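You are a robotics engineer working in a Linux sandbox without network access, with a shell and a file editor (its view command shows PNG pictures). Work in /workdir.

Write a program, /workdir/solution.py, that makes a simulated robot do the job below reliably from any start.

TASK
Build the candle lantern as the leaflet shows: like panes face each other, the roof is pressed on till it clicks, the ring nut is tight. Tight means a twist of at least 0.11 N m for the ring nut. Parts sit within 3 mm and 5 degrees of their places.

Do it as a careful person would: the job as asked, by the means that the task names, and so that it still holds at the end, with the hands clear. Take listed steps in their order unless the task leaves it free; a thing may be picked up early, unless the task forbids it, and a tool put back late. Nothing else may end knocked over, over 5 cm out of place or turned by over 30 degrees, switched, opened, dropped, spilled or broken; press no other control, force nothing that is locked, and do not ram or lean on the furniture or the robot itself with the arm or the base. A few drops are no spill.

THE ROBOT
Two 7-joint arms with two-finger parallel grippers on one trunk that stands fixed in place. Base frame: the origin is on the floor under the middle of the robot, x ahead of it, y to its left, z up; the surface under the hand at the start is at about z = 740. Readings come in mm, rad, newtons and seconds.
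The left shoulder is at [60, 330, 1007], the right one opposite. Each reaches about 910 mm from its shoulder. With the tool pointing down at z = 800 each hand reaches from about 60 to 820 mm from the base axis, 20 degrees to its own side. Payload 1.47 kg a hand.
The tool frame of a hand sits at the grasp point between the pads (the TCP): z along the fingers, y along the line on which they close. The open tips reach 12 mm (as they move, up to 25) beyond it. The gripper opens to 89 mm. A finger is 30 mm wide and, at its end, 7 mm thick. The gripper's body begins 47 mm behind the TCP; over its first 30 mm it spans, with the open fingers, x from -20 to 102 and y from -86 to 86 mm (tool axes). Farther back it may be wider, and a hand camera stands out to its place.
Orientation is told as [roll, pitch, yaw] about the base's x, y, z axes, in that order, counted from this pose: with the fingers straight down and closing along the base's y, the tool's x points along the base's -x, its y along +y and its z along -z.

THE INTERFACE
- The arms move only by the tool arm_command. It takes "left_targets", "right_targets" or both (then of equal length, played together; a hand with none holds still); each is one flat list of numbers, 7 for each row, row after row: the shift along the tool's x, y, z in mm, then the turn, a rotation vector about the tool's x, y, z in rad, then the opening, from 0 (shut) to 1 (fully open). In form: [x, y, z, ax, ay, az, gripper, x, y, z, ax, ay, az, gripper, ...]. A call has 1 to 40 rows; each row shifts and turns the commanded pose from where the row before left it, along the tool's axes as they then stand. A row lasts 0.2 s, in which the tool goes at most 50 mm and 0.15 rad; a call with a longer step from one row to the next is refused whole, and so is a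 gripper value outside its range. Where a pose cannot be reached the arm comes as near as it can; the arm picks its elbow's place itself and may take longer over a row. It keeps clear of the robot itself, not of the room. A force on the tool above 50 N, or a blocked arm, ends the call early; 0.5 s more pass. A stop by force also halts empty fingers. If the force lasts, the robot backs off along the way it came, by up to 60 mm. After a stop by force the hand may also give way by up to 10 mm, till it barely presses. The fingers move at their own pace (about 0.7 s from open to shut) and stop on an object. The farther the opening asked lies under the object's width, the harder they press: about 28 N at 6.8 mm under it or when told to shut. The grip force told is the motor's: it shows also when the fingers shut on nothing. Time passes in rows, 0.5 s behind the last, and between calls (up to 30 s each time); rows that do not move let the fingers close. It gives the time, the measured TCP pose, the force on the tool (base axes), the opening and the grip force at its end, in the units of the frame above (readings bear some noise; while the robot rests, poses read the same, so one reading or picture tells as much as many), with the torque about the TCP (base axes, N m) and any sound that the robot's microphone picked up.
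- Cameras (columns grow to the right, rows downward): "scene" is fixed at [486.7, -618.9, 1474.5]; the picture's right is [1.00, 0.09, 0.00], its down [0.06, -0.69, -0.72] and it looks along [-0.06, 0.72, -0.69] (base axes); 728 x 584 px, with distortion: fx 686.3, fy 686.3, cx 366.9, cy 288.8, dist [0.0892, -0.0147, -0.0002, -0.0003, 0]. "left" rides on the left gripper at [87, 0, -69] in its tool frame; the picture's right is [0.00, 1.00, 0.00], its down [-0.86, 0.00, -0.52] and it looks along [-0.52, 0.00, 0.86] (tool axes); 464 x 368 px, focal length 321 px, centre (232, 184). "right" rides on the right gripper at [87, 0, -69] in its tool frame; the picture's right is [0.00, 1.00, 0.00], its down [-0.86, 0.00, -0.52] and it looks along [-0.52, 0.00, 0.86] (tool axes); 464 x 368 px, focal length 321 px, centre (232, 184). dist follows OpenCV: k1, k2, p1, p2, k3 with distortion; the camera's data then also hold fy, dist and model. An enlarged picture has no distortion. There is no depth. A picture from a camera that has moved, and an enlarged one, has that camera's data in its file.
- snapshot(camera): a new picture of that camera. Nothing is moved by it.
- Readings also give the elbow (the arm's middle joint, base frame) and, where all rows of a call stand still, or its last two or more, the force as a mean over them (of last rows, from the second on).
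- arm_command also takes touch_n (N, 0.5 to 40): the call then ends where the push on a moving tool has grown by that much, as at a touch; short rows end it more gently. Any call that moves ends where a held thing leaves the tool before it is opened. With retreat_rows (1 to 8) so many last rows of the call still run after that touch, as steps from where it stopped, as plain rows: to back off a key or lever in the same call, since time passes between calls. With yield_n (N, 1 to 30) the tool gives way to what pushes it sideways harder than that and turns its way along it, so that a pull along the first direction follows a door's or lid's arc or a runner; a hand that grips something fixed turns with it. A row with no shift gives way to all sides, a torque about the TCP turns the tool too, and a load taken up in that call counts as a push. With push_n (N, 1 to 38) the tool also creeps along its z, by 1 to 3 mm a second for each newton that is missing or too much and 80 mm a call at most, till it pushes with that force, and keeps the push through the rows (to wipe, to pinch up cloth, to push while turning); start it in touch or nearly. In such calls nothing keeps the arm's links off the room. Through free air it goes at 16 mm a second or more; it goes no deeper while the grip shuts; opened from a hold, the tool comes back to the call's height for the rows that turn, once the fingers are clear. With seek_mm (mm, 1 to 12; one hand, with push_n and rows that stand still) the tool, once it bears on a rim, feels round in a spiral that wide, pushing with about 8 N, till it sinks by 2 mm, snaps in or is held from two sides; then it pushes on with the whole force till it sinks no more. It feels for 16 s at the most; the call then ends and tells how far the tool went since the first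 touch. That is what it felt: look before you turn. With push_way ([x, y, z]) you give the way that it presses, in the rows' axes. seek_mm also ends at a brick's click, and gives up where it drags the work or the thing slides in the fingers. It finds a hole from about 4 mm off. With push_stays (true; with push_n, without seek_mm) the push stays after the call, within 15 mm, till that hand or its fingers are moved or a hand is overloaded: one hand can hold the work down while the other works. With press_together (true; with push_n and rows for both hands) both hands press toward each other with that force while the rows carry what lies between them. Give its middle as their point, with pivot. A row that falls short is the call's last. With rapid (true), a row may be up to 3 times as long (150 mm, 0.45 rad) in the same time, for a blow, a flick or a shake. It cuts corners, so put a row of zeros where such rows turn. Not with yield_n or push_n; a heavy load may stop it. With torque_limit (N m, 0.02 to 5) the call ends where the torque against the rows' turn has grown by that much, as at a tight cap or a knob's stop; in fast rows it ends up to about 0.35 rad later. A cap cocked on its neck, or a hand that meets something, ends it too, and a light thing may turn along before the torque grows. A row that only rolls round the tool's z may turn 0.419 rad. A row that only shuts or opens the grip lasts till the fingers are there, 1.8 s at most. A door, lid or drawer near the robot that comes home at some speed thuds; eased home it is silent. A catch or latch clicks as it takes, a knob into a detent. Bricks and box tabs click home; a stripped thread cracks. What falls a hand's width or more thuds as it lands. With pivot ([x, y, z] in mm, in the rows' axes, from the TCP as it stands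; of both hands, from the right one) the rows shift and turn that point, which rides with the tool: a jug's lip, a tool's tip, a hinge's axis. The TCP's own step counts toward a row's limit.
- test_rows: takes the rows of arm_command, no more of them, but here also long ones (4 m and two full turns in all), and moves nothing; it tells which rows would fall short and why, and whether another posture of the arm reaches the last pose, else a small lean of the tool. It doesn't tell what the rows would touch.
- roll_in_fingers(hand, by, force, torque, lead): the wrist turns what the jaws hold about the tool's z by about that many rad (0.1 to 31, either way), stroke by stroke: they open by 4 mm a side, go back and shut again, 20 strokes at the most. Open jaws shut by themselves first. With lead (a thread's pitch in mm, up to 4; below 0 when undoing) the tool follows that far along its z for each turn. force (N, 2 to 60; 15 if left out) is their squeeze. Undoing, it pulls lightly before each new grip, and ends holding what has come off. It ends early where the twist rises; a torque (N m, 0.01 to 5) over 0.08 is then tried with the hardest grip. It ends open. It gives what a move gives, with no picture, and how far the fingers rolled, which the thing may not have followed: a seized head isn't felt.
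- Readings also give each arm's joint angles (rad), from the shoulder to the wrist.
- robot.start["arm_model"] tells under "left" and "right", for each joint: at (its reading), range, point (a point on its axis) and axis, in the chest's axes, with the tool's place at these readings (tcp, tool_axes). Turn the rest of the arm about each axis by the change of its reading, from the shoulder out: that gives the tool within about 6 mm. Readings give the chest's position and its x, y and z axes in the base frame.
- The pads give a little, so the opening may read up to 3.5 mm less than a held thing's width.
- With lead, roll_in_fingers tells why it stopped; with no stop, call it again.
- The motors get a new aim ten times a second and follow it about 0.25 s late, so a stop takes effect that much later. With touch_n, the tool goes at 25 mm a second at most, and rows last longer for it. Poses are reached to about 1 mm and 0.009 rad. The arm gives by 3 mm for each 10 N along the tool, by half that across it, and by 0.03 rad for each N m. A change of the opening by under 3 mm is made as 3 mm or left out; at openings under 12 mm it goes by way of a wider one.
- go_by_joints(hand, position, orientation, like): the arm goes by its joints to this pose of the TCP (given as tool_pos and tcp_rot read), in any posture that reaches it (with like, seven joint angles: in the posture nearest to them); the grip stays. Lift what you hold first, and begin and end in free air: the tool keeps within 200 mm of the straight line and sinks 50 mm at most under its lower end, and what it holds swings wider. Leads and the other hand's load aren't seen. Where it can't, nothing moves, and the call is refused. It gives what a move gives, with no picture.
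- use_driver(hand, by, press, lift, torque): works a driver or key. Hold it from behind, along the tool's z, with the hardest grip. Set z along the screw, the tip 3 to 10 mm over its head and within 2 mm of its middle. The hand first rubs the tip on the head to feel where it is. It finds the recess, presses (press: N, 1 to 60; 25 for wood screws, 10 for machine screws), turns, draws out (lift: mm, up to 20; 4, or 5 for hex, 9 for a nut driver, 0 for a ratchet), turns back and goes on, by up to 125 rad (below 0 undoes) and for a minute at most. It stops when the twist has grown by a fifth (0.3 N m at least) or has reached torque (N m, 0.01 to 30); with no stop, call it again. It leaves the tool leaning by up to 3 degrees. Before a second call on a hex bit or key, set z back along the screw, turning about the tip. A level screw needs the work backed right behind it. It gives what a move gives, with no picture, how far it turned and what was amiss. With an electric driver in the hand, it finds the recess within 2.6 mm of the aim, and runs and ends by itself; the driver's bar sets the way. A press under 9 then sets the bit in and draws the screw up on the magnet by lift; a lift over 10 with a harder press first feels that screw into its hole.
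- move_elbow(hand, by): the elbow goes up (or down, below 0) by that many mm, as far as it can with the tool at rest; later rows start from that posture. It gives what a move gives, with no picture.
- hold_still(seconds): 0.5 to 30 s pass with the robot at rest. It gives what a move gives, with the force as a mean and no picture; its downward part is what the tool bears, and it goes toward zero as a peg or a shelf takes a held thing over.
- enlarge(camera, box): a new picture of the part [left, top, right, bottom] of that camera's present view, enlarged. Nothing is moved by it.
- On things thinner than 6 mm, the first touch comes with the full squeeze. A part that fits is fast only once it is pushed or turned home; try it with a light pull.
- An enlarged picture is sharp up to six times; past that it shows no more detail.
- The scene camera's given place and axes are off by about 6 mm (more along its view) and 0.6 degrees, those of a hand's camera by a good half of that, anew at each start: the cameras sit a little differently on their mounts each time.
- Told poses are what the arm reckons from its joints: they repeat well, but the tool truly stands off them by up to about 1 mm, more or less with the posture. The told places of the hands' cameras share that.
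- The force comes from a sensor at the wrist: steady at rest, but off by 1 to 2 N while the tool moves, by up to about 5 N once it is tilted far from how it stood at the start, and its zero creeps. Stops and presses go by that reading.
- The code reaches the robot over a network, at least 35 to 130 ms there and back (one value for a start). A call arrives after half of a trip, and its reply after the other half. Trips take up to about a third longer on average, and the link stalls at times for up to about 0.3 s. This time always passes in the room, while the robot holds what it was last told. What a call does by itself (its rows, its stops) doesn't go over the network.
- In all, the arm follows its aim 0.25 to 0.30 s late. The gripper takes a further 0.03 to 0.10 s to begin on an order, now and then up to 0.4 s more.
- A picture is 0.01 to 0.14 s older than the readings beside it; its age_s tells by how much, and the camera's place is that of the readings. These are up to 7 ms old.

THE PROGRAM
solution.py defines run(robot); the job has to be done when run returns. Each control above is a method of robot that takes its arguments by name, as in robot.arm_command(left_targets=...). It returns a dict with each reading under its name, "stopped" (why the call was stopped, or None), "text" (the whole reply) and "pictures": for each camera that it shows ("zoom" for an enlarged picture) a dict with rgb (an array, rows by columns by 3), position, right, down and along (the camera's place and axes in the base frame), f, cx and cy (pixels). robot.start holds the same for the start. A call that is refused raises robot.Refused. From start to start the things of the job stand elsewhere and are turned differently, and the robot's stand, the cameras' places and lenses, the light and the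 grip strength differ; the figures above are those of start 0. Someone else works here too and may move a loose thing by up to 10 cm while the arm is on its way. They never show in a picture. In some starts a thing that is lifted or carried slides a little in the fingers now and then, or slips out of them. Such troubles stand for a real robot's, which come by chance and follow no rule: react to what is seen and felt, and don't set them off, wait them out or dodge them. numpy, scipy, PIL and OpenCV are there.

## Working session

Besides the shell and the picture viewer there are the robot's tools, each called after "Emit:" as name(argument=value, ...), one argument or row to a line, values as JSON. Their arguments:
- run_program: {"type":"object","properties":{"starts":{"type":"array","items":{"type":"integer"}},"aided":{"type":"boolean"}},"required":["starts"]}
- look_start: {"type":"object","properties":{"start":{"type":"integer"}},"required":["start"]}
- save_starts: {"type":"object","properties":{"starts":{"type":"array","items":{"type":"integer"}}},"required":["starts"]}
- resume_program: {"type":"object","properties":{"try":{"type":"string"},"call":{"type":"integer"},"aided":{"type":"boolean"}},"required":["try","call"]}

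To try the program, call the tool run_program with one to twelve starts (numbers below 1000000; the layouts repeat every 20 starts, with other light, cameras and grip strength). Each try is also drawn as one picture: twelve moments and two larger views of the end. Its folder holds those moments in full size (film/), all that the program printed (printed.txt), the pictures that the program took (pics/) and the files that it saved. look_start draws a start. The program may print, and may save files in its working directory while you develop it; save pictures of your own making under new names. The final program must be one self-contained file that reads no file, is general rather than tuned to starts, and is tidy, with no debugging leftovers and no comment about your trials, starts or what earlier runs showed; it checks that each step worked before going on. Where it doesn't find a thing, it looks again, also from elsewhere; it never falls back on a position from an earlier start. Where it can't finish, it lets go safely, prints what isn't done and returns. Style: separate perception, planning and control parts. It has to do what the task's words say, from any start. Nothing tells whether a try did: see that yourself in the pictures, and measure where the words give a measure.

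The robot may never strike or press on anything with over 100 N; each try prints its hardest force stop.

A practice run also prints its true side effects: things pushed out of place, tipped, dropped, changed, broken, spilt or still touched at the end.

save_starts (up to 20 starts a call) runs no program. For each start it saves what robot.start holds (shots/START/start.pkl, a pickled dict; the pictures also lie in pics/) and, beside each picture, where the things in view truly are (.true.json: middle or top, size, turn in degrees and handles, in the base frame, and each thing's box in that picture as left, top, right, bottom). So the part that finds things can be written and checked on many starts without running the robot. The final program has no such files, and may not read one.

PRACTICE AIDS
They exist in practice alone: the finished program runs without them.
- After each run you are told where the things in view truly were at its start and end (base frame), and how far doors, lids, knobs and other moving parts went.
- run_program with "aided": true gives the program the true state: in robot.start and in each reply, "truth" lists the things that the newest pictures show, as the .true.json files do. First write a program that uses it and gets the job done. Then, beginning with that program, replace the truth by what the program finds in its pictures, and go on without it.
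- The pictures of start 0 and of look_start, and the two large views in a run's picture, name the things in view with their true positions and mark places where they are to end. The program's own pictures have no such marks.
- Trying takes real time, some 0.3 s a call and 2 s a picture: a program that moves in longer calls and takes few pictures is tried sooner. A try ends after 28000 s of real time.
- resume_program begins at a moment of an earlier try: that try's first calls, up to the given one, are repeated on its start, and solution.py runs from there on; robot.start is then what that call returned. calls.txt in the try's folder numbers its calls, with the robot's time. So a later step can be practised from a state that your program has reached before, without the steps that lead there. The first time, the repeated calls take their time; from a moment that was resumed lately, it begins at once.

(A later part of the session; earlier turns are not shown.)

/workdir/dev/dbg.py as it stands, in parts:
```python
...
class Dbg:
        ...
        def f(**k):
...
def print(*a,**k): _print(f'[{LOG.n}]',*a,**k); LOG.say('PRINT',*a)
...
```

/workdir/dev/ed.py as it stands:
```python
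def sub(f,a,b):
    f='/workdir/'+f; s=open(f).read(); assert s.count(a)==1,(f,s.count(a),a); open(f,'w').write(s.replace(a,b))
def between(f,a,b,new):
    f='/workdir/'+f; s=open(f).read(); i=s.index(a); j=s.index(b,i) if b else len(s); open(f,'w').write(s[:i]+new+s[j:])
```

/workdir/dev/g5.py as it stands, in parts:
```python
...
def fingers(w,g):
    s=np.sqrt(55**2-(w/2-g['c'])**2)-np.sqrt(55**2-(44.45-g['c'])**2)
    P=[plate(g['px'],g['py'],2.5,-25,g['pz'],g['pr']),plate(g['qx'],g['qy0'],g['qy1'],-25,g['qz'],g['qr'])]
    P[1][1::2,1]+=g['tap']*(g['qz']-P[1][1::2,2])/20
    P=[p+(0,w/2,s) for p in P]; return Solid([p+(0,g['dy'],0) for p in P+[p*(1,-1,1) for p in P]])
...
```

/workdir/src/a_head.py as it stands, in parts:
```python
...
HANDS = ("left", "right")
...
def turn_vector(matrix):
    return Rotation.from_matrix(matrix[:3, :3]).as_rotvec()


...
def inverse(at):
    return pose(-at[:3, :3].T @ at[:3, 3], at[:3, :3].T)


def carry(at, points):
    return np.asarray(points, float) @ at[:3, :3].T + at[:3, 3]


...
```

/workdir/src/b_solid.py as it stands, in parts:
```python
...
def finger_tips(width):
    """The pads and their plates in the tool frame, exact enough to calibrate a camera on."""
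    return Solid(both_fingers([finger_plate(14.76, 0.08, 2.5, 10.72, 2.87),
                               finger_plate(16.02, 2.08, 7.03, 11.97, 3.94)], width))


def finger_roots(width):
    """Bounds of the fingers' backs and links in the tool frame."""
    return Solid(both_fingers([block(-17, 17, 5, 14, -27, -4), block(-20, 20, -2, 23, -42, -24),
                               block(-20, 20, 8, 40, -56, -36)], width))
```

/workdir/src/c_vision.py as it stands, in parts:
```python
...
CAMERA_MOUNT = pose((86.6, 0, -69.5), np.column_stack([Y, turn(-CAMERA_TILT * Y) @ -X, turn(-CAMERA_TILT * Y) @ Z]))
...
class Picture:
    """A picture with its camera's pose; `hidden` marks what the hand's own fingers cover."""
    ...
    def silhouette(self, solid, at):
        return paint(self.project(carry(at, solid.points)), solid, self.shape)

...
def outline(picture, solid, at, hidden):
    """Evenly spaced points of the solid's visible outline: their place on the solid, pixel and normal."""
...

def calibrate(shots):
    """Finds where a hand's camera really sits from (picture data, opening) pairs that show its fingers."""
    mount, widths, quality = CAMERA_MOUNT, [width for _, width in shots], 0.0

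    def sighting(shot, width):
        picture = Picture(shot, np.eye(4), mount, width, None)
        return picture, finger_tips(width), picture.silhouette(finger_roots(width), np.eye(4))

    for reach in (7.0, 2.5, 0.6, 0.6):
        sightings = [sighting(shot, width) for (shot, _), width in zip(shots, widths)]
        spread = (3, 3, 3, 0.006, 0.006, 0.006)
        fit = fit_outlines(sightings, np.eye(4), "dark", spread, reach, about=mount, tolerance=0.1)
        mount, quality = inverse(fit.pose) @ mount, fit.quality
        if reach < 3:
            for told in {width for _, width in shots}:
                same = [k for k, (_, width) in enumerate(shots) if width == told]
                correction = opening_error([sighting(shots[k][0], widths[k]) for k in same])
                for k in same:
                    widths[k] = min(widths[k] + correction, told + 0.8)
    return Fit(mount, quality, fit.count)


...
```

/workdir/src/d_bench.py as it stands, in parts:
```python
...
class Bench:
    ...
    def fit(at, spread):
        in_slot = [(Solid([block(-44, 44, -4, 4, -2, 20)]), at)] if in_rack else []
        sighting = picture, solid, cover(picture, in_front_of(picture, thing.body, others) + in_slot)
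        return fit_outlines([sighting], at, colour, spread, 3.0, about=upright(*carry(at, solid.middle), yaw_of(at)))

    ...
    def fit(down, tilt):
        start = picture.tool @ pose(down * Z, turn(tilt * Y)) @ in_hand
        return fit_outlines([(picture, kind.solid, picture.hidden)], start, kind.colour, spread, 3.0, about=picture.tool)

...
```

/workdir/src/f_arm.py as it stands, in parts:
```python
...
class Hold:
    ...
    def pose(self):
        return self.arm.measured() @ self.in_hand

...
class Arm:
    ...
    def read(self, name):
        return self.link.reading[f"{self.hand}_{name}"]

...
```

```bash
cd /workdir && cat dev/dbg.py | head -90; ls runs/050_start1074/pics | head -12; ls runs/050_start1074/*.pkl | head -8; head -30 runs/050_start1074/log.txt | cut -c1-160; ls dev
```

```text
import pickle as _pk, time as _time, sys as _sys
class Dbg:
    """development only: logs every call"""
    def __init__(s,r):
        s.r=r; s.start=r.start; s.Refused=r.Refused; s.f=open('log.txt','w'); s.n=0; s.last=r.start; s.arms=[]; s.truth=None
        _pk.dump({k:v for k,v in r.start.items() if k!='pictures'},open('start.pkl','wb'))
        global LOG; LOG=s
    def say(s,*a): s.f.write('      # '+' '.join(str(x) for x in a)+'\n'); s.f.flush()
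    def __getattr__(s,name):
        if name.startswith('_') or name in('k',): raise AttributeError(name)
        def f(**k):
            try: r=getattr(s.r,name)(**k)
            except s.Refused as e: s.say('REFUSED',name,str(e)[:200]); raise
            s.n+=1
            hs=[h for h in('left','right') if h+'_targets' in k or k.get('hand')==h]
            opt={a:b for a,b in k.items() if not a.endswith('_targets') and name!='go_by_joints'}
            if 'left_tool_pos' in r: s.last=r
            known=('stopped','text','t','truth','pictures','chest position','chest axes')
            extra={a:b for a,b in r.items() if a not in known and not a.startswith(('left_','right_','stopped in')) and 'allow' not in a and 'cx and cy' not in a and a!='taken'}
            line=f"{s.n} {r.get('t','')} {name} {opt if opt else ''}"
            for h in hs:
                line+=f" {h[0].upper()}x{len(k.get(h+'_targets',[]))//7}"
                if h+'_tool_pos' in r: line+=f" {r[h+'_tool_pos']} {r[h+'_tcp_rot']} F{r[h+'_contact_force']} T{r[h+'_ft_torque']} w{r[h+'_grip_width']}/{r[h+'_finger_force']} q{[round(v,1) for v in r[h+'_joint angles'][::2]]}"
            for h,sg in(('left',1),('right',-1)):
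                if h in hs and h+'_elbow' in r and sg*r[h+'_elbow'][1]>480: line+=f' ELBOW {r[h+"_elbow"][1]}'
            if r.get('stopped'): line+=f" STOP {r['stopped'].replace('the force on the tool changed by as much as was asked','touch').split('; the commanded')[0]}"
            if extra: line+=f" {extra}"
            s.f.write(line+'\n'); s.f.flush()
            if name in('snapshot','enlarge'):
                s.truth=r.get('truth')
                _pk.dump(dict(reading={a:b for a,b in s.last.items() if a not in('pictures','text','truth','arm_model')},truth=r.get('truth'),args=k,pic={a:b for a,b in list(r['pictures'].values())[0].items() if a!='rgb'}),open(f'p{s.n:03d}.pkl','wb'))
            return r
        return f
np.set_printoptions(precision=2,suppress=True,linewidth=200)
_run=run; _fit=fit_outlines
def _overlay(p,so,at0,at,hid):
    im=(255*(np.clip(p.rgb,0,255)/255)**.7).astype(np.uint8).copy()
    im[hid>0]=(im[hid>0]*.75+np.array([0,0,50])).astype(np.uint8)
    for a,c in ((at0,(255,0,255)),(at,(0,255,255))):
        for q in outline(p,so,a,hid)[1]: cv2.circle(im,(int(q[0]*16),int(q[1]*16)),8 if a is at0 else 12,c,-1,cv2.LINE_AA,4)
    return im
def fit_outlines(sightings,at,colour,spread,reach,about=None,tolerance=0.35):
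    f=_fit(sightings,at,colour,spread,reach,about,tolerance)
    if sightings[0][0].tint is not None:
        fr=_sys._getframe(1); who=fr.f_code.co_name
        if who=='fit': who='measure_in_hand' if 'down' in fr.f_locals else 'measure_thing'
        ab=pose(at[:3,3]) if about is None else about; d=inverse(ab)@f.pose@inverse(at)@ab
        LOG.say(f'fit {who} {colour} q{f.quality:.2f} n{f.count} d{d[:3,3]} r{np.degrees(turn_vector(d))} at{f.pose[:3,3]} yaw{np.degrees(yaw_of(f.pose)):.1f}')
        im=np.hstack([_overlay(p,so,at,f.pose,h) for p,so,h in sightings[:4]])
        cv2.putText(im,f'{LOG.n} {who[8:]} q{f.quality:.2f}',(4,16),0,.55,(255,255,0),1,cv2.LINE_AA); LOG.k=LOG.__dict__.get('k',0)+1
        cv2.imwrite(f'fit_{LOG.n:04d}_{LOG.k:03d}.jpg',im[:,:,::-1],[1,85])
    return f
def _wrap(cls,name,after=None,before=None):
    old=getattr(cls,name)
    def new(*a,**k):
        if before: before(*a,**k)
        r=old(*a,**k)
        if after: after(r,*a,**k)
        return r
    setattr(cls,name,new)
def _true(kind,near):
    key={'orange pane':'orange','green pane':'green'}.get(kind.name,kind.name)
    T=[t for t in LOG.truth or [] if key in t['name']]
    return min(T,key=lambda t:np.linalg.norm(t['centre']-near)) if T else None
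def _measured(r,h):
    nom=h.__dict__.setdefault('first',h._before); tool=h.arm.measured(); mid=h.kind.solid.middle
    s=f'HELD {h.kind.name} est d{(carry(h.in_hand,mid)-carry(nom,mid)).round(1)} r{np.degrees(turn_vector(h.in_hand[:3,:3]@nom[:3,:3].T)).round(1)}'
    t=_true(h.kind,carry(h.pose,mid))
    if t: s+=f" | true d{(carry(inverse(tool),t['centre'])-carry(nom,mid)).round(1)} tilt {t['tilt']} yaw {np.degrees(wrap(np.radians(t['yaw'])-yaw_of(tool@nom),np.pi/2)):.0f}"
    LOG.say(s)
_wrap(Hold,'measure',_measured,lambda h:setattr(h,'_before',h.in_hand.copy()))
def _state(b):
    return dict(n=LOG.n,frame=b.bench.frame and b.bench.frame.pose,rack=b.bench.rack and b.bench.rack.pose,leaflet=b.bench.leaflet and (b.bench.leaflet[0].pieces,b.bench.leaflet[1]),loose=[(t.kind.name,t.pose) for t in b.bench.loose],
        built=[(k.name,s) for k,s in b.bench.built],table=b.bench.table,arms=[dict(aim=a.aim,heading=a.heading,opening=a.opening,mount=a.eye.mount,tint=a.eye.tint,lens={k:v for k,v in a.eye.lens.items() if k!='rgb'}) for a in b.hands.arms])
def _fetching(b,name):
    LOG.say('=====',name,'cpu',round(_time.process_time())); _pk.dump(_state(b),open(f'state{LOG.n:04d}.pk','wb'))
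_wrap(Builder,'fetch',None,_fetching)
def _chosen(r,b,things):
    if r is None: return LOG.say('PLAN none')
    a=r.picker; g=r.thing.pose@r.grasp.on_part; p=b.bench.frame.pose@r.seat@inverse(pose_in_hand(r.thing.kind))
    LOG.say(f'PLAN {r.thing.kind.name} {a.hand}>{r.builder.hand} wound {a.wrist_turn(g):.1f}/{r.builder.wrist_turn(p):.1f} room {r.room:.0f}/{room_for(p,GRASPS[r.thing.kind.solid].opening,b.bench.surroundings(r.thing)):.0f}')
_wrap(Builder,'choose',_chosen)
for _n in('lower','settle','click_home','catch_thread'):
    _wrap(Builder,_n,(lambda n:lambda r,b,h,*a:LOG.say(f'STEP {n} {h.kind.name} {r} excess {b.excess(h):.1f} xy {(inverse(b.bench.frame.pose@a[0])@h.pose)[:2,3].round(1) if n=="lower" else ""} load {h.arm.load()}'))(_n))
_wrap(Builder,'tighten',lambda r,b,*a:LOG.say('STEP tighten',round(r,2)))
_wrap(Arm,'seek',lambda r,a,f:LOG.say('STEP seek'))
_wrap(Hands,'survey',lambda r,h:LOG.say('SURVEY',h.bench.frame and h.bench.frame.middle.round(0),bool(h.bench.rack),bool(h.bench.leaflet),[(t.kind.name+{'lantern':'!','slot':'',None:'?'*('pane' in t.kind.name)}[t.within]+'_'*int(t.lying),*t.middle.round(0).astype(int).tolist()) for t in h.bench.loose]))
_print=print
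def print(*a,**k): _print(f'[{LOG.n}]',*a,**k); LOG.say('PRINT',*a)
def run(robot):
000_left.json
000_left.png
000_right.json
000_right.png
000_scene.json
000_scene.png
002_zoom.json
002_zoom.png
003_zoom.json
003_zoom.png
007_zoom.json
007_zoom.png
runs/050_start1074/p002.pkl
runs/050_start1074/p003.pkl
runs/050_start1074/p006.pkl
runs/050_start1074/p008.pkl
runs/050_start1074/p009.pkl
runs/050_start1074/p012.pkl
runs/050_start1074/p017.pkl
runs/050_start1074/p020.pkl
1 3.3 go_by_joints  Lx0 [339.9, 460.3, 1019.8] [-0.003, 0.252, 0.701] F[0.1, -0.1, -0.3] T[0.0, 0.02, -0.01] w88.8/0.1 q[-0.1, -0.3, -0.0, -2.8]
2  enlarge {'camera': 'left', 'box': [0, 215, 193, 368]}
3  enlarge {'camera': 'left', 'box': [271, 215, 464, 368]}
4 4.8 arm_command  Lx2 [340.2, 460.3, 1020.1] [-0.003, 0.252, 0.701] F[0.2, 0.0, -0.2] T[0.0, 0.03, -0.01] w35.5/0.1 q[-0.1, -0.3, -0.0, -2.8]
5 5.8 arm_command  Lx2 [340.2, 460.3, 1020.1] [-0.003, 0.252, 0.701] F[0.2, 0.0, -0.2] T[0.01, 0.04, -0.01] w35.5/0.0 q[-0.1, -0.3, -0.0, -2.8]
6  enlarge {'camera': 'left', 'box': [116, 184, 348, 368]}
7 8.6 go_by_joints  Rx0 [339.3, -459.7, 1020.0] [0.0, 0.248, -0.703] F[0.1, 0.0, 0.0] T[0.0, 0.01, 0.0] w88.8/0.0 q[-0.1, -0.3, -0.0, -2.8]
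8  enlarge {'camera': 'right', 'box': [0, 215, 193, 368]}
9  enlarge {'camera': 'right', 'box': [271, 215, 464, 368]}
10 10.1 arm_command  Rx2 [339.5, -459.6, 1020.1] [-0.002, 0.248, -0.702] F[0.0, -0.1, 0.0] T[0.01, 0.01, -0.01] w35.5/0.1 q[-0.1, -0.3, -0.0, -2.8]
11 11.1 arm_command  Rx2 [339.5, -459.6, 1020.1] [-0.002, 0.248, -0.702] F[0.0, 0.0, 0.0] T[0.0, -0.01, 0.0] w35.5/0.0 q[-0.1, -0.3, -0.0, -2.8]
12  enlarge {'camera': 'right', 'box': [116, 184, 348, 368]}
13 12.4 arm_command  Lx2 [340.1, 460.3, 1020.1] [-0.003, 0.252, 0.701] F[0.1, 0.1, 0.0] T[0.0, 0.02, 0.0] w35.5/0.0 q[-0.1, -0.3, -0.0, -2.8]
14 13.4 arm_command  Rx2 [339.5, -459.6, 1020.1] [-0.002, 0.248, -0.702] F[0.0, 0.0, 0.0] T[0.0, -0.01, 0.0] w35.5/0.1 q[-0.1, -0.3, -0.0, -2.8]
15 14.9 go_by_joints  Lx0 [370.3, 329.2, 1120.5] [0.0, 0.26, 0.22] F[0.4, -0.1, -0.3] T[0.02, 0.08, -0.01] w35.5/0.1 q[0.4, -0.4, -0.0, -2.8]
16 16.1 arm_command  Lx2 [370.2, 329.7, 1120.3] [0.0, 0.26, 0.22] F[0.3, -0.1, 0.0] T[0.02, 0.04, -0.01] w13.7/0.0 q[0.4, -0.4, -0.0, -2.8]
17  snapshot {'camera': 'left'}
18 17.6 go_by_joints  Lx0 [369.4, 129.3, 1119.9] [-0.002, 0.258, -0.002] F[0.3, 0.3, -0.5] T[-0.02, 0.07, 0.0] w13.7/0.1 q[0.9, -0.3, 0.1, -2.6]
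19 19.2 arm_command  Lx2 [370.1, 130.2, 1120.1] [0.0, 0.26, -0.002] F[0.2, 0.1, -0.4] T[0.0, 0.05, 0.0] w88.3/0.0 q[0.9, -0.3, 0.1, -2.6]
20  snapshot {'camera': 'left'}
21 21.4 go_by_joints  Lx0 [339.9, 460.2, 1019.4] [-0.002, 0.248, 0.701] F[0.5, -0.1, -0.5] T[0.0, 0.08, 0.0] w88.3/0.1 q[-0.1, -0.3, -0.0, -2.8]
22 22.8 go_by_joints  Rx0 [370.2, -329.2, 1120.3] [0.0, 0.256, -0.217] F[0.2, 0.1, -0.1] T[0.0, 0.02, 0.0] w35.5/0.1 q[0.4, -0.4, -0.0, -2.8]
23 23.9 arm_command  Rx2 [370.1, -329.6, 1120.2] [0.001, 0.256, -0.217] F[0.0, 0.0, -0.1] T[0.01, -0.01, -0.01] w13.7/0.0 q[0.4, -0.4, -0.0, -2.8]
24  snapshot {'camera': 'right'}
25 26.1 go_by_joints  Rx0 [370.1, -131.7, 1120.4] [0.0, 0.258, 0.002] F[-0.2, 0.0, 0.0] T[0.01, -0.04, 0.0] w13.7/0.1 q[0.9, -0.3, 0.1, -2.6]
26 27.9 arm_command  Rx2 [369.8, -127.9, 1119.1] [0.0, 0.26, 0.002] F[-0.1, -0.1, 0.2] T[0.04, -0.03, -0.01] w88.3/0.0 q[0.9, -0.3, 0.1, -2.6]
27  snapshot {'camera': 'right'}
      # SURVEY [466.  28. 794.] True True [('cup', 369, 188, 754), ('candle', 609, 128, 767), ('roof', 399, -184, 768), ('cowl', 347, -5, 746), ('nut_', 540, -8
      # ===== cup cpu 3
28 31.9 go_by_joints  Rx0 [339.7, -460.6, 1020.0] [0.0, 0.25, -0.703] F[0.1, -0.2, -0.1] T[0.05, 0.02, -0.01] w88.3/0.1 q[-0.1, -0.3, -0.0, -2.8]
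base.py
c1.py
data.py
dbg.py
e1.py
e10.py
e2.py
e20.py
e21.py
e3.py
e30.py
e31.py
e32.py
e33.py
e34.py
e35.py
e36.py
e37.py
e4.py
e5.py
e6.py
e7.py
e8.py
e9.py
ed.py
fr.py
g1.py
g2.py
g3.py
g4.py
g5.py
g6.py
g7.py
g8.py
h1.py
h2.py
h3.py
h4.py
h5.py
h6.py
h7.py
last.py
lg.py
mont.py
nut.py
off.py
p1.py
p2.py
res.py
s1.py
s2.py
sl.py
slips.py
st.py
t1.py
t2.py
t3.py
vis0.py
x14a.pkl
x14b.pkl
x14c.pkl
x14f.pkl
x14g.pkl
```

```bash
cd /workdir && cat dev/c1.py | head -60; sed -n 252,262p src/c_vision.py; sed -n 103,138p src/b_solid.py; cat runs/050_start1074/pics/002_zoom.json
```

```text
exec(open('/workdir/dev/vis0.py').read()); exec(open('/workdir/dev/data.py').read())
SOL={'lantern frame':FRAME,'votive cup':CUP,'votive candle':CANDLE,'orange glass pane':PANE,'green glass pane':PANE,'copper cowl':COWL,'lantern roof':ROOF,'ring nut':NUT,'leaflet':Solid([np.array([(x,y,z) for x in(-190,190) for y,z in((-90,10),(35,250))])])}
def tpose(t):
    c=t['centre']; y=np.radians(t['yaw'])
    if t['name']=='ring nut': return pose(c,turn(y*Z)@turn(np.radians(105)*X))@pose((0,0,-22))
    return upright(c[0],c[1],t['foot_top_z'][0],y)
S={}
for s in range(10):
    L=layout(s); rec=[d for d in shots(f'runs/005_start{s}') if 'box' not in d['args']]
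    for d in rec:
        v=V(d['pic']); im=np.log(cv2.GaussianBlur(v.rgb.astype(np.float32),(0,0),.7)+12); F=np.dstack([im[...,0]-im[...,1],im[...,1]-im[...,2],im.mean(2)])
        ref=np.median(F[40:230].reshape(-1,3),0); F-=ref; S.setdefault('ref',[]).append(ref[None])
        ms=[]
        rk=np.mean([t['centre'] for t in L if 'pane' in t['name']],0)
        for t in L: so=SOL[t['name']]; ms.append(render(v.pr(carry(tpose(t),so.points),v.told),so.spans,v.rgb.shape))
        names=[t['name'] for t in L]+['rack']; ms.append(render(v.pr(RACK.points+(*rk[:2],740),v.told),RACK.spans,v.rgb.shape))
        w=d['reading'][d['args']['camera']+'_grip_width']; fs=Solid(finger_tips(w).pieces+finger_roots(w).pieces); fm=cv2.dilate(render(v.pr(fs.points,MOUNT),fs.spans,v.rgb.shape),np.ones((31,31)))
        for i,(n,m) in enumerate(zip(names,ms)):
            oth=np.any([x for j,x in enumerate(ms[:None if 'pane' not in n else -1]) if j!=i],0).astype(np.uint8)
            k=cv2.erode(m,np.ones((9,9) if n!='ring nut' else (7,7)))&(1-cv2.dilate(oth,np.ones((9,9))))&(1-fm)
            S.setdefault(n,[]).append(F[k>0])
        k=(1-cv2.dilate(np.any(ms,0).astype(np.uint8),np.ones((11,11))))&(1-fm); k[:70]=0; k[230:]=0; k[:,:70]=0; k[:,-100:]=0
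        S.setdefault('table',[]).append(F[k>0][::20])
for n,v in S.items():
    a=np.vstack(v); print('%-18s'%n,len(a),*[np.percentile(a[:,i],[2,15,50,85,98]).round(2) for i in range(3)])
R=[d for s in (0,1,5) for d in shots(f'runs/005_start{s}') if 'box' not in d['args']]
sheet([R[i]['pic']['rgb'] for i in (1,3,5,7,9,11,6,10)],4,'view/a.png')
    slopes, offsets = np.concatenate(slopes), np.concatenate(offsets)
    telling = np.abs(slopes) > 1.0
    return float(np.median(offsets[telling] / slopes[telling])) if telling.any() else 0.0


# ======================================================================================
# Perception: finding things on the table
# ======================================================================================

def blobs(mask, least):
    """Masks of the connected patches of at least that many pixels, largest first."""
TABLE = 740.0
FULL_OPENING = 88.9


def finger_advance(width):
    """How much farther the finger tips reach at this opening than when fully open."""
    return np.sqrt(55.0 ** 2 - (width / 2 - 9) ** 2) - 42.04


def finger_reach(width):
    return 12.0 + finger_advance(width)


def both_fingers(pieces, width):
    pieces = [piece + (0, width / 2, finger_advance(width)) for piece in pieces]
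    return pieces + [piece * (1, -1, 1) for piece in pieces]


def finger_plate(half_width, y0, y1, tip, corner):
    outline = [(side * (half_width - corner + corner * np.cos(a)), tip - corner + corner * np.sin(a))
               for side in (1, -1) for a in np.linspace(0, np.pi / 2, 5)]
    return np.array([(x, y, z) for x, z in outline + [(half_width, -25), (-half_width, -25)] for y in (y0, y1)])


def finger_tips(width):
    """The pads and their plates in the tool frame, exact enough to calibrate a camera on."""
    return Solid(both_fingers([finger_plate(14.76, 0.08, 2.5, 10.72, 2.87),
                               finger_plate(16.02, 2.08, 7.03, 11.97, 3.94)], width))


def finger_roots(width):
    """Bounds of the fingers' backs and links in the tool frame."""
    return Solid(both_fingers([block(-17, 17, 5, 14, -27, -4), block(-20, 20, -2, 23, -42, -24),
                               block(-20, 20, 8, 40, -56, -36)], width))


{"position": [289.2, 417.7, 1108.9], "right": [-0.6464, 0.763, -0.005], "down": [0.7298, 0.6202, 0.2878], "along": [0.2227, 0.1824, -0.9577], "f": 771.0, "cx": 557.8, "cy": -74.4, "age_s": 0.048}
```

```bash
cd /workdir && cat > dev/cal.py <<'E'
import glob,sys,pickle,json,os
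src=''.join(open(f).read() for f in sorted(glob.glob('/workdir/src/*.py')))
exec(src)
from PIL import Image
np.set_printoptions(precision=2,suppress=True,linewidth=200)
def load(run,hand):
    ps=sorted(glob.glob(f'{run}/p[0-9][0-9][0-9].pkl'))[:12]
    ims=sorted(glob.glob(f'{run}/pics/*_zoom.png'))[:6]
    ds=[d for d in (pickle.load(open(p,'rb')) for p in ps) if 'box' in d['args']][:6]
    out=[]
    for d,im in zip(ds,ims):
        if d['args']['camera']==hand:
            s=dict(d['pic']); s['rgb']=np.array(Image.open(im).convert('RGB'))
            out.append((s,d['reading'][hand+'_grip_width']))
    return out
def show(shots,mount):
    ims=[]
    for s,w in shots:
        p=Picture(s,np.eye(4),mount,w,None); im=(255*(s['rgb']/255)**.6).astype(np.uint8).copy()
        for q in outline(p,finger_tips(w),np.eye(4),p.silhouette(finger_roots(w),np.eye(4)))[1]: cv2.circle(im,(int(q[0]*16),int(q[1]*16)),12,(0,255,255),-1,cv2.LINE_AA,4)
        ims.append(im)
    return np.hstack(ims)
if __name__=='__main__':
    for run in sorted(sum([glob.glob(f'/workdir/runs/{a}*') for a in sys.argv[1:]],[])):
        line=os.path.basename(run)
        for h in HANDS:
            try: sh=load(run,h); f=calibrate(sh)
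            except Exception as e: line+=' ERR'; continue
            d=inverse(CAMERA_MOUNT)@f.pose
            line+=f' | {h[0]} q{f.quality:.2f} n{f.count} {d[:3,3]} {np.degrees(turn_vector(d))}'
        print(line)
E
python3 dev/cal.py 049 050 045
```

```text
045_start1000 | l q0.97 n398 [ 4.16  0.89 -4.39] [ 0.22  0.36 -0.24] | r q0.94 n391 [-1.76 -2.68 -3.61] [ 0.34 -0.33  0.1 ]
045_start1002 | l q0.97 n423 [-0.2   1.38  2.74] [ 0.1  -0.14  0.07] | r q0.93 n405 [ 2.5  -0.83 -1.42] [ 0.12 -0.09  0.02]
045_start1003 | l q0.95 n420 [0.89 3.19 1.65] [ 0.45  0.23 -0.02] | r q0.95 n422 [0.33 0.16 4.17] [0.38 0.05 0.28]
045_start1005 | l q0.98 n411 [ 0.02  1.4  -1.25] [ 0.05  0.13 -0.25] | r q0.90 n392 [-0.43 -0.45 -5.82] [0.21 0.16 0.09]
045_start1008 | l q0.99 n406 [-1.67  1.57 -2.8 ] [ 0.27  0.28 -0.  ] | r q0.93 n398 [ 2.92 -2.04 -0.78] [ 0.4  -0.04 -0.  ]
045_start1009 | l q0.99 n419 [ 1.69 -2.57  5.42] [0.2  0.05 0.01] | r q0.94 n418 [0.86 0.32 2.43] [ 0.11 -0.24  0.01]
045_start1011 | l q0.93 n392 [ 0.85  0.36 -6.77] [-0.32  0.15 -0.06] | r q0.97 n395 [ 1.78 -0.93 -4.28] [0.28 0.09 0.19]
045_start1012 | l q0.97 n406 [ 0.56  1.16 -2.24] [0.03 0.48 0.01] | r q0.93 n404 [ 0.53  1.06 -2.71] [ 0.44 -0.08  0.33]
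045_start1014 | l q0.95 n418 [2.05 2.92 0.58] [ 0.17 -0.27  0.16] | r q0.91 n426 [-0.1  -1.92  6.8 ] [ 0.03  0.31 -0.12]
045_start1016 | l q0.94 n409 [-0.23  2.01 -2.4 ] [ 0.    0.39 -0.27] | r q0.97 n411 [ 0.09 -3.03  2.84] [ 0.08 -0.37 -0.16]
045_start1018 | l q0.97 n411 [-1.79 -0.44  0.66] [-0.3   0.33  0.08] | r q0.90 n407 [-0.78  4.27 -3.94] [ 0.49 -0.31 -0.07]
045_start1019 | l q0.92 n399 [-0.48  0.41 -4.36] [ 0.14 -0.14 -0.23] | r q0.97 n427 [ 0.16 -1.09  6.72] [0.2  0.19 0.01]
049_start1009 | l q0.99 n419 [ 1.68 -2.55  5.41] [0.22 0.05 0.  ] | r q0.93 n418 [0.68 0.31 2.45] [ 0.1  -0.15  0.  ]
049_start1012 | l q0.97 n406 [ 0.56  1.16 -2.24] [0.02 0.48 0.01] | r q0.93 n404 [ 0.54  1.07 -2.71] [ 0.45 -0.08  0.33]
049_start1021 | l q0.88 n416 [-1.73 -1.15  2.13] [-0.03  0.2  -0.08] | r q0.99 n411 [ 1.67  0.6  -0.76] [-0.12 -0.05  0.5 ]
049_start1024 | l q0.96 n436 [-3.78 -0.2   8.28] [ 0.02 -0.   -0.52] | r q0.95 n407 [-1.13  1.88 -1.35] [ 0.26 -0.24 -0.31]
049_start1026 | l q0.93 n426 [1.24 0.54 4.71] [ 0.04 -0.13  0.1 ] | r q0.97 n400 [-4.26 -2.71 -0.7 ] [ 0.14 -0.02  0.03]
049_start1027 | l q0.96 n413 [2.65 1.48 0.51] [ 0.3   0.22 -0.04] | r q0.94 n421 [1.81 1.39 1.83] [ 0.02 -0.35 -0.26]
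049_start1030 | l q0.90 n391 [-0.78  0.31 -7.78] [0.11 0.42 0.24] | r q0.97 n384 [-0.93 -2.91 -7.08] [ 0.01 -0.06 -0.26]
049_start1033 | l q0.97 n392 [ 0.33 -0.89 -5.12] [-0.08 -0.34  0.  ] | r q0.97 n407 [ 0.65 -1.13  0.32] [ 0.31 -0.26 -0.22]
049_start1035 | l q0.98 n408 [ 0.1  -0.26 -0.93] [ 0.31 -0.27 -0.04] | r q0.88 n416 [1.75 2.37 0.47] [ 0.16  0.24 -0.45]
049_start1037 | l q0.99 n416 [-6.24  0.14  2.23] [-0.4   0.1  -0.29] | r q0.90 n390 [-0.82  0.14 -6.42] [ 0.25 -0.16 -0.06]
049_start1042 | l q0.90 n417 [ 0.83  4.41 -0.7 ] [0.19 0.01 0.03] | r q0.93 n414 [1.09 1.46 0.75] [ 0.2  -0.15 -0.06]
049_start1048 | l q0.99 n405 [ 1.76  0.16 -0.73] [ 0.63 -0.02 -0.37] | r q0.93 n414 [ 0.79 -2.75  3.69] [-0.18  0.16  0.24]
050_start1060 | l q0.98 n438 [-2.33  3.26  5.91] [-0.54  0.02  0.  ] | r q0.96 n400 [ 3.52  2.58 -5.92] [0.08 0.04 0.37]
050_start1061 | l q0.86 n406 [ 0.03 -1.66  0.32] [ 0.42  0.24 -0.1 ] | r q0.99 n416 [ 0.91  3.25 -0.76] [-0.08  0.38  0.07]
050_start1063 | l q0.96 n425 [-0.42  2.08  3.24] [0.05 0.03 0.18] | r q0.96 n419 [ 1.88  4.51 -0.44] [-0.12 -0.01 -0.1 ]
050_start1065 | l q0.98 n392 [ 1.02 -4.26 -3.01] [0.12 0.41 0.2 ] | r q0.93 n410 [ 0.21  0.2  -0.51] [ 0.15 -0.29  0.25]
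050_start1066 | l q0.94 n417 [-1.63 -2.68  3.97] [ 0.05  0.18 -0.09] | r q0.96 n392 [-1.74 -1.8  -3.94] [0.05 0.16 0.04]
050_start1067 | l q0.96 n403 [ 5.01  0.81 -3.04] [0.01 0.26 0.14] | r q0.93 n429 [0.3  3.35 3.81] [-0.2   0.15 -0.  ]
050_start1069 | l q0.95 n418 [-3.23  0.36  1.95] [ 0.21 -0.05  0.25] | r q0.93 n434 [-3.48 -0.22  7.36] [-0.18 -0.16 -0.36]
050_start1070 | l q0.92 n431 [-2.52  1.48  6.05] [ 0.3  0.2 -0.6] | r q0.97 n423 [-1.59  0.97  2.79] [ 0.04 -0.06 -0.05]
050_start1071 | l q0.90 n407 [-0.14  0.52 -1.61] [ 0.08 -0.44  0.15] | r q0.96 n414 [ 0.71 -4.07  4.69] [ 0.05 -0.18  0.07]
050_start1074 | l q0.40 n420 [-1.34 -2.8   5.63] [-0.09 -0.02 -0.25] | r q0.91 n415 [-0.79 -2.3   2.85] [-0.    0.01 -0.3 ]
050_start1076 | l q0.92 n390 [-1.67  1.43 -7.71] [ 0.16 -0.06  0.26] | r q0.96 n392 [ 1.9  -5.13 -1.95] [ 0.05 -0.16  0.03]
050_start1079 | l q0.94 n411 [-3.34  0.58  1.3 ] [ 0.43  0.35 -0.23] | r q0.97 n389 [ 2.62  0.93 -8.05] [-0.03 -0.12 -0.08]
```

```bash
cd /workdir && cat > /tmp/c2.py <<'E'
import sys; sys.argv=['x']
__name__='m'
exec(open('/workdir/dev/cal.py').read())
import time
sh=load('/workdir/runs/050_start1074','left')
t=time.process_time(); f=calibrate(sh); print(time.process_time()-t)
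ims=[show(sh,f.pose)]
M=CAMERA_MOUNT.copy()
for dz in (-10,-5,0,5,10,15):
    CAMERA_MOUNT=M@pose(dz*Z); g=calibrate(sh); d=inverse(M)@g.pose
    print(dz,g.quality,d[:3,3],np.degrees(turn_vector(d)))
    if g.quality>f.quality: f=g
ims.append(show(sh,f.pose))
Image.fromarray(np.vstack(ims)).save('/workdir/view/a.png')
E
python3 /tmp/c2.py
```

```text
0.16173758000000005
-10 0.17936117936117937 [-2.01  3.85 -4.75] [0.12 0.78 0.48]
-5 0.28125 [-0.96  0.43  0.56] [-0.37  0.03  0.24]
0 0.3952380952380952 [-1.34 -2.8   5.63] [-0.09 -0.02 -0.25]
5 0.9734939759036144 [-1.17 -5.85 11.02] [ 0.13 -0.17 -0.36]
10 0.9734939759036144 [-1.16 -5.84 11.02] [ 0.13 -0.18 -0.36]
15 0.9734939759036144 [-1.17 -5.85 11.02] [ 0.12 -0.17 -0.36]
```

View /workdir/view/a.png

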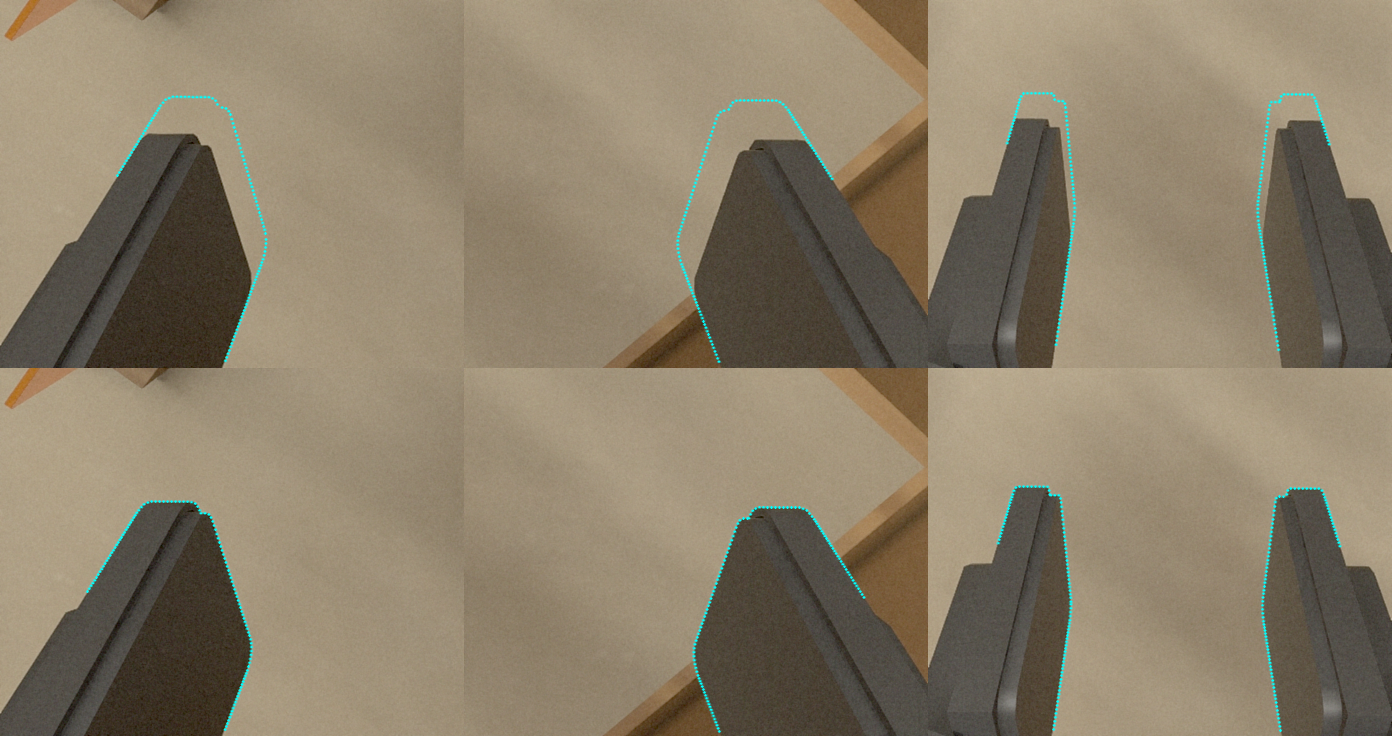

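```bash
cd /workdir && cp -r src old/src_j && python3 - <<'E'
exec(open('/workdir/dev/ed.py').read())
sub('src/c_vision.py','''def calibrate(shots):
    """Finds where a hand's camera really sits from (picture data, opening) pairs that show its fingers."""
    mount, widths, quality = CAMERA_MOUNT, [width for _, width in shots], 0.0
''','''def calibrate(shots):
    """Finds where a hand's camera really sits from (picture data, opening) pairs that show its fingers."""
    best = fit_mount(shots, CAMERA_MOUNT)
    for offset in sorted(itertools.product((0, -5, 5), (0, -5, 5), (0, -7, 7, -14, 14)), key=np.linalg.norm)[1:]:
        if best.quality > 0.8:
            break
        best = max(best, fit_mount(shots, CAMERA_MOUNT @ pose(offset)), key=lambda fit: fit.quality)
    return best


def fit_mount(shots, mount):
    widths, quality = [width for _, width in shots], 0.0
''')
E
cat > /tmp/c3.py <<'E'
import sys; sys.argv=['x']
__name__='m'
exec(open('/workdir/dev/cal.py').read())
import time
rng=np.random.default_rng(0)
M=CAMERA_MOUNT.copy()
runs=sorted(glob.glob('/workdir/runs/050_*')+glob.glob('/workdir/runs/049_*'))
bad=0;n=0;ts=[];errs=[]
for run in runs:
  for h in HANDS:
    CAMERA_MOUNT=M; sh=load(run,h); ref=calibrate(sh)
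    for k in range(3):
        off=rng.normal(size=3)*(4,4,8)
        CAMERA_MOUNT=pose(carry(ref.pose,off),M[:3,:3])
        t=time.process_time(); g=calibrate(sh); ts.append(time.process_time()-t)
        d=inverse(ref.pose)@g.pose; n+=1; errs.append((np.linalg.norm(d[:3,3]),np.degrees(np.linalg.norm(turn_vector(d)))))
        if errs[-1][0]>0.5 or g.quality<.8: bad+=1; print(run[-13:],h,off,round(g.quality,2),round(ref.quality,2),d[:3,3],np.degrees(turn_vector(d)))
print(n,bad,max(ts),np.percentile(errs,[50,95,100],axis=0))
E
python3 /tmp/c3.py
```

```text
050_start1066 right [-15.09   1.04  -0.2 ] 0.3 0.96 [-1.84 -1.21 -6.28] [ 0.22 -0.28 -0.3 ]
144 1 6.521346057999999 [[0.01 0.  ]
 [0.04 0.02]
 [6.66 0.46]]
```

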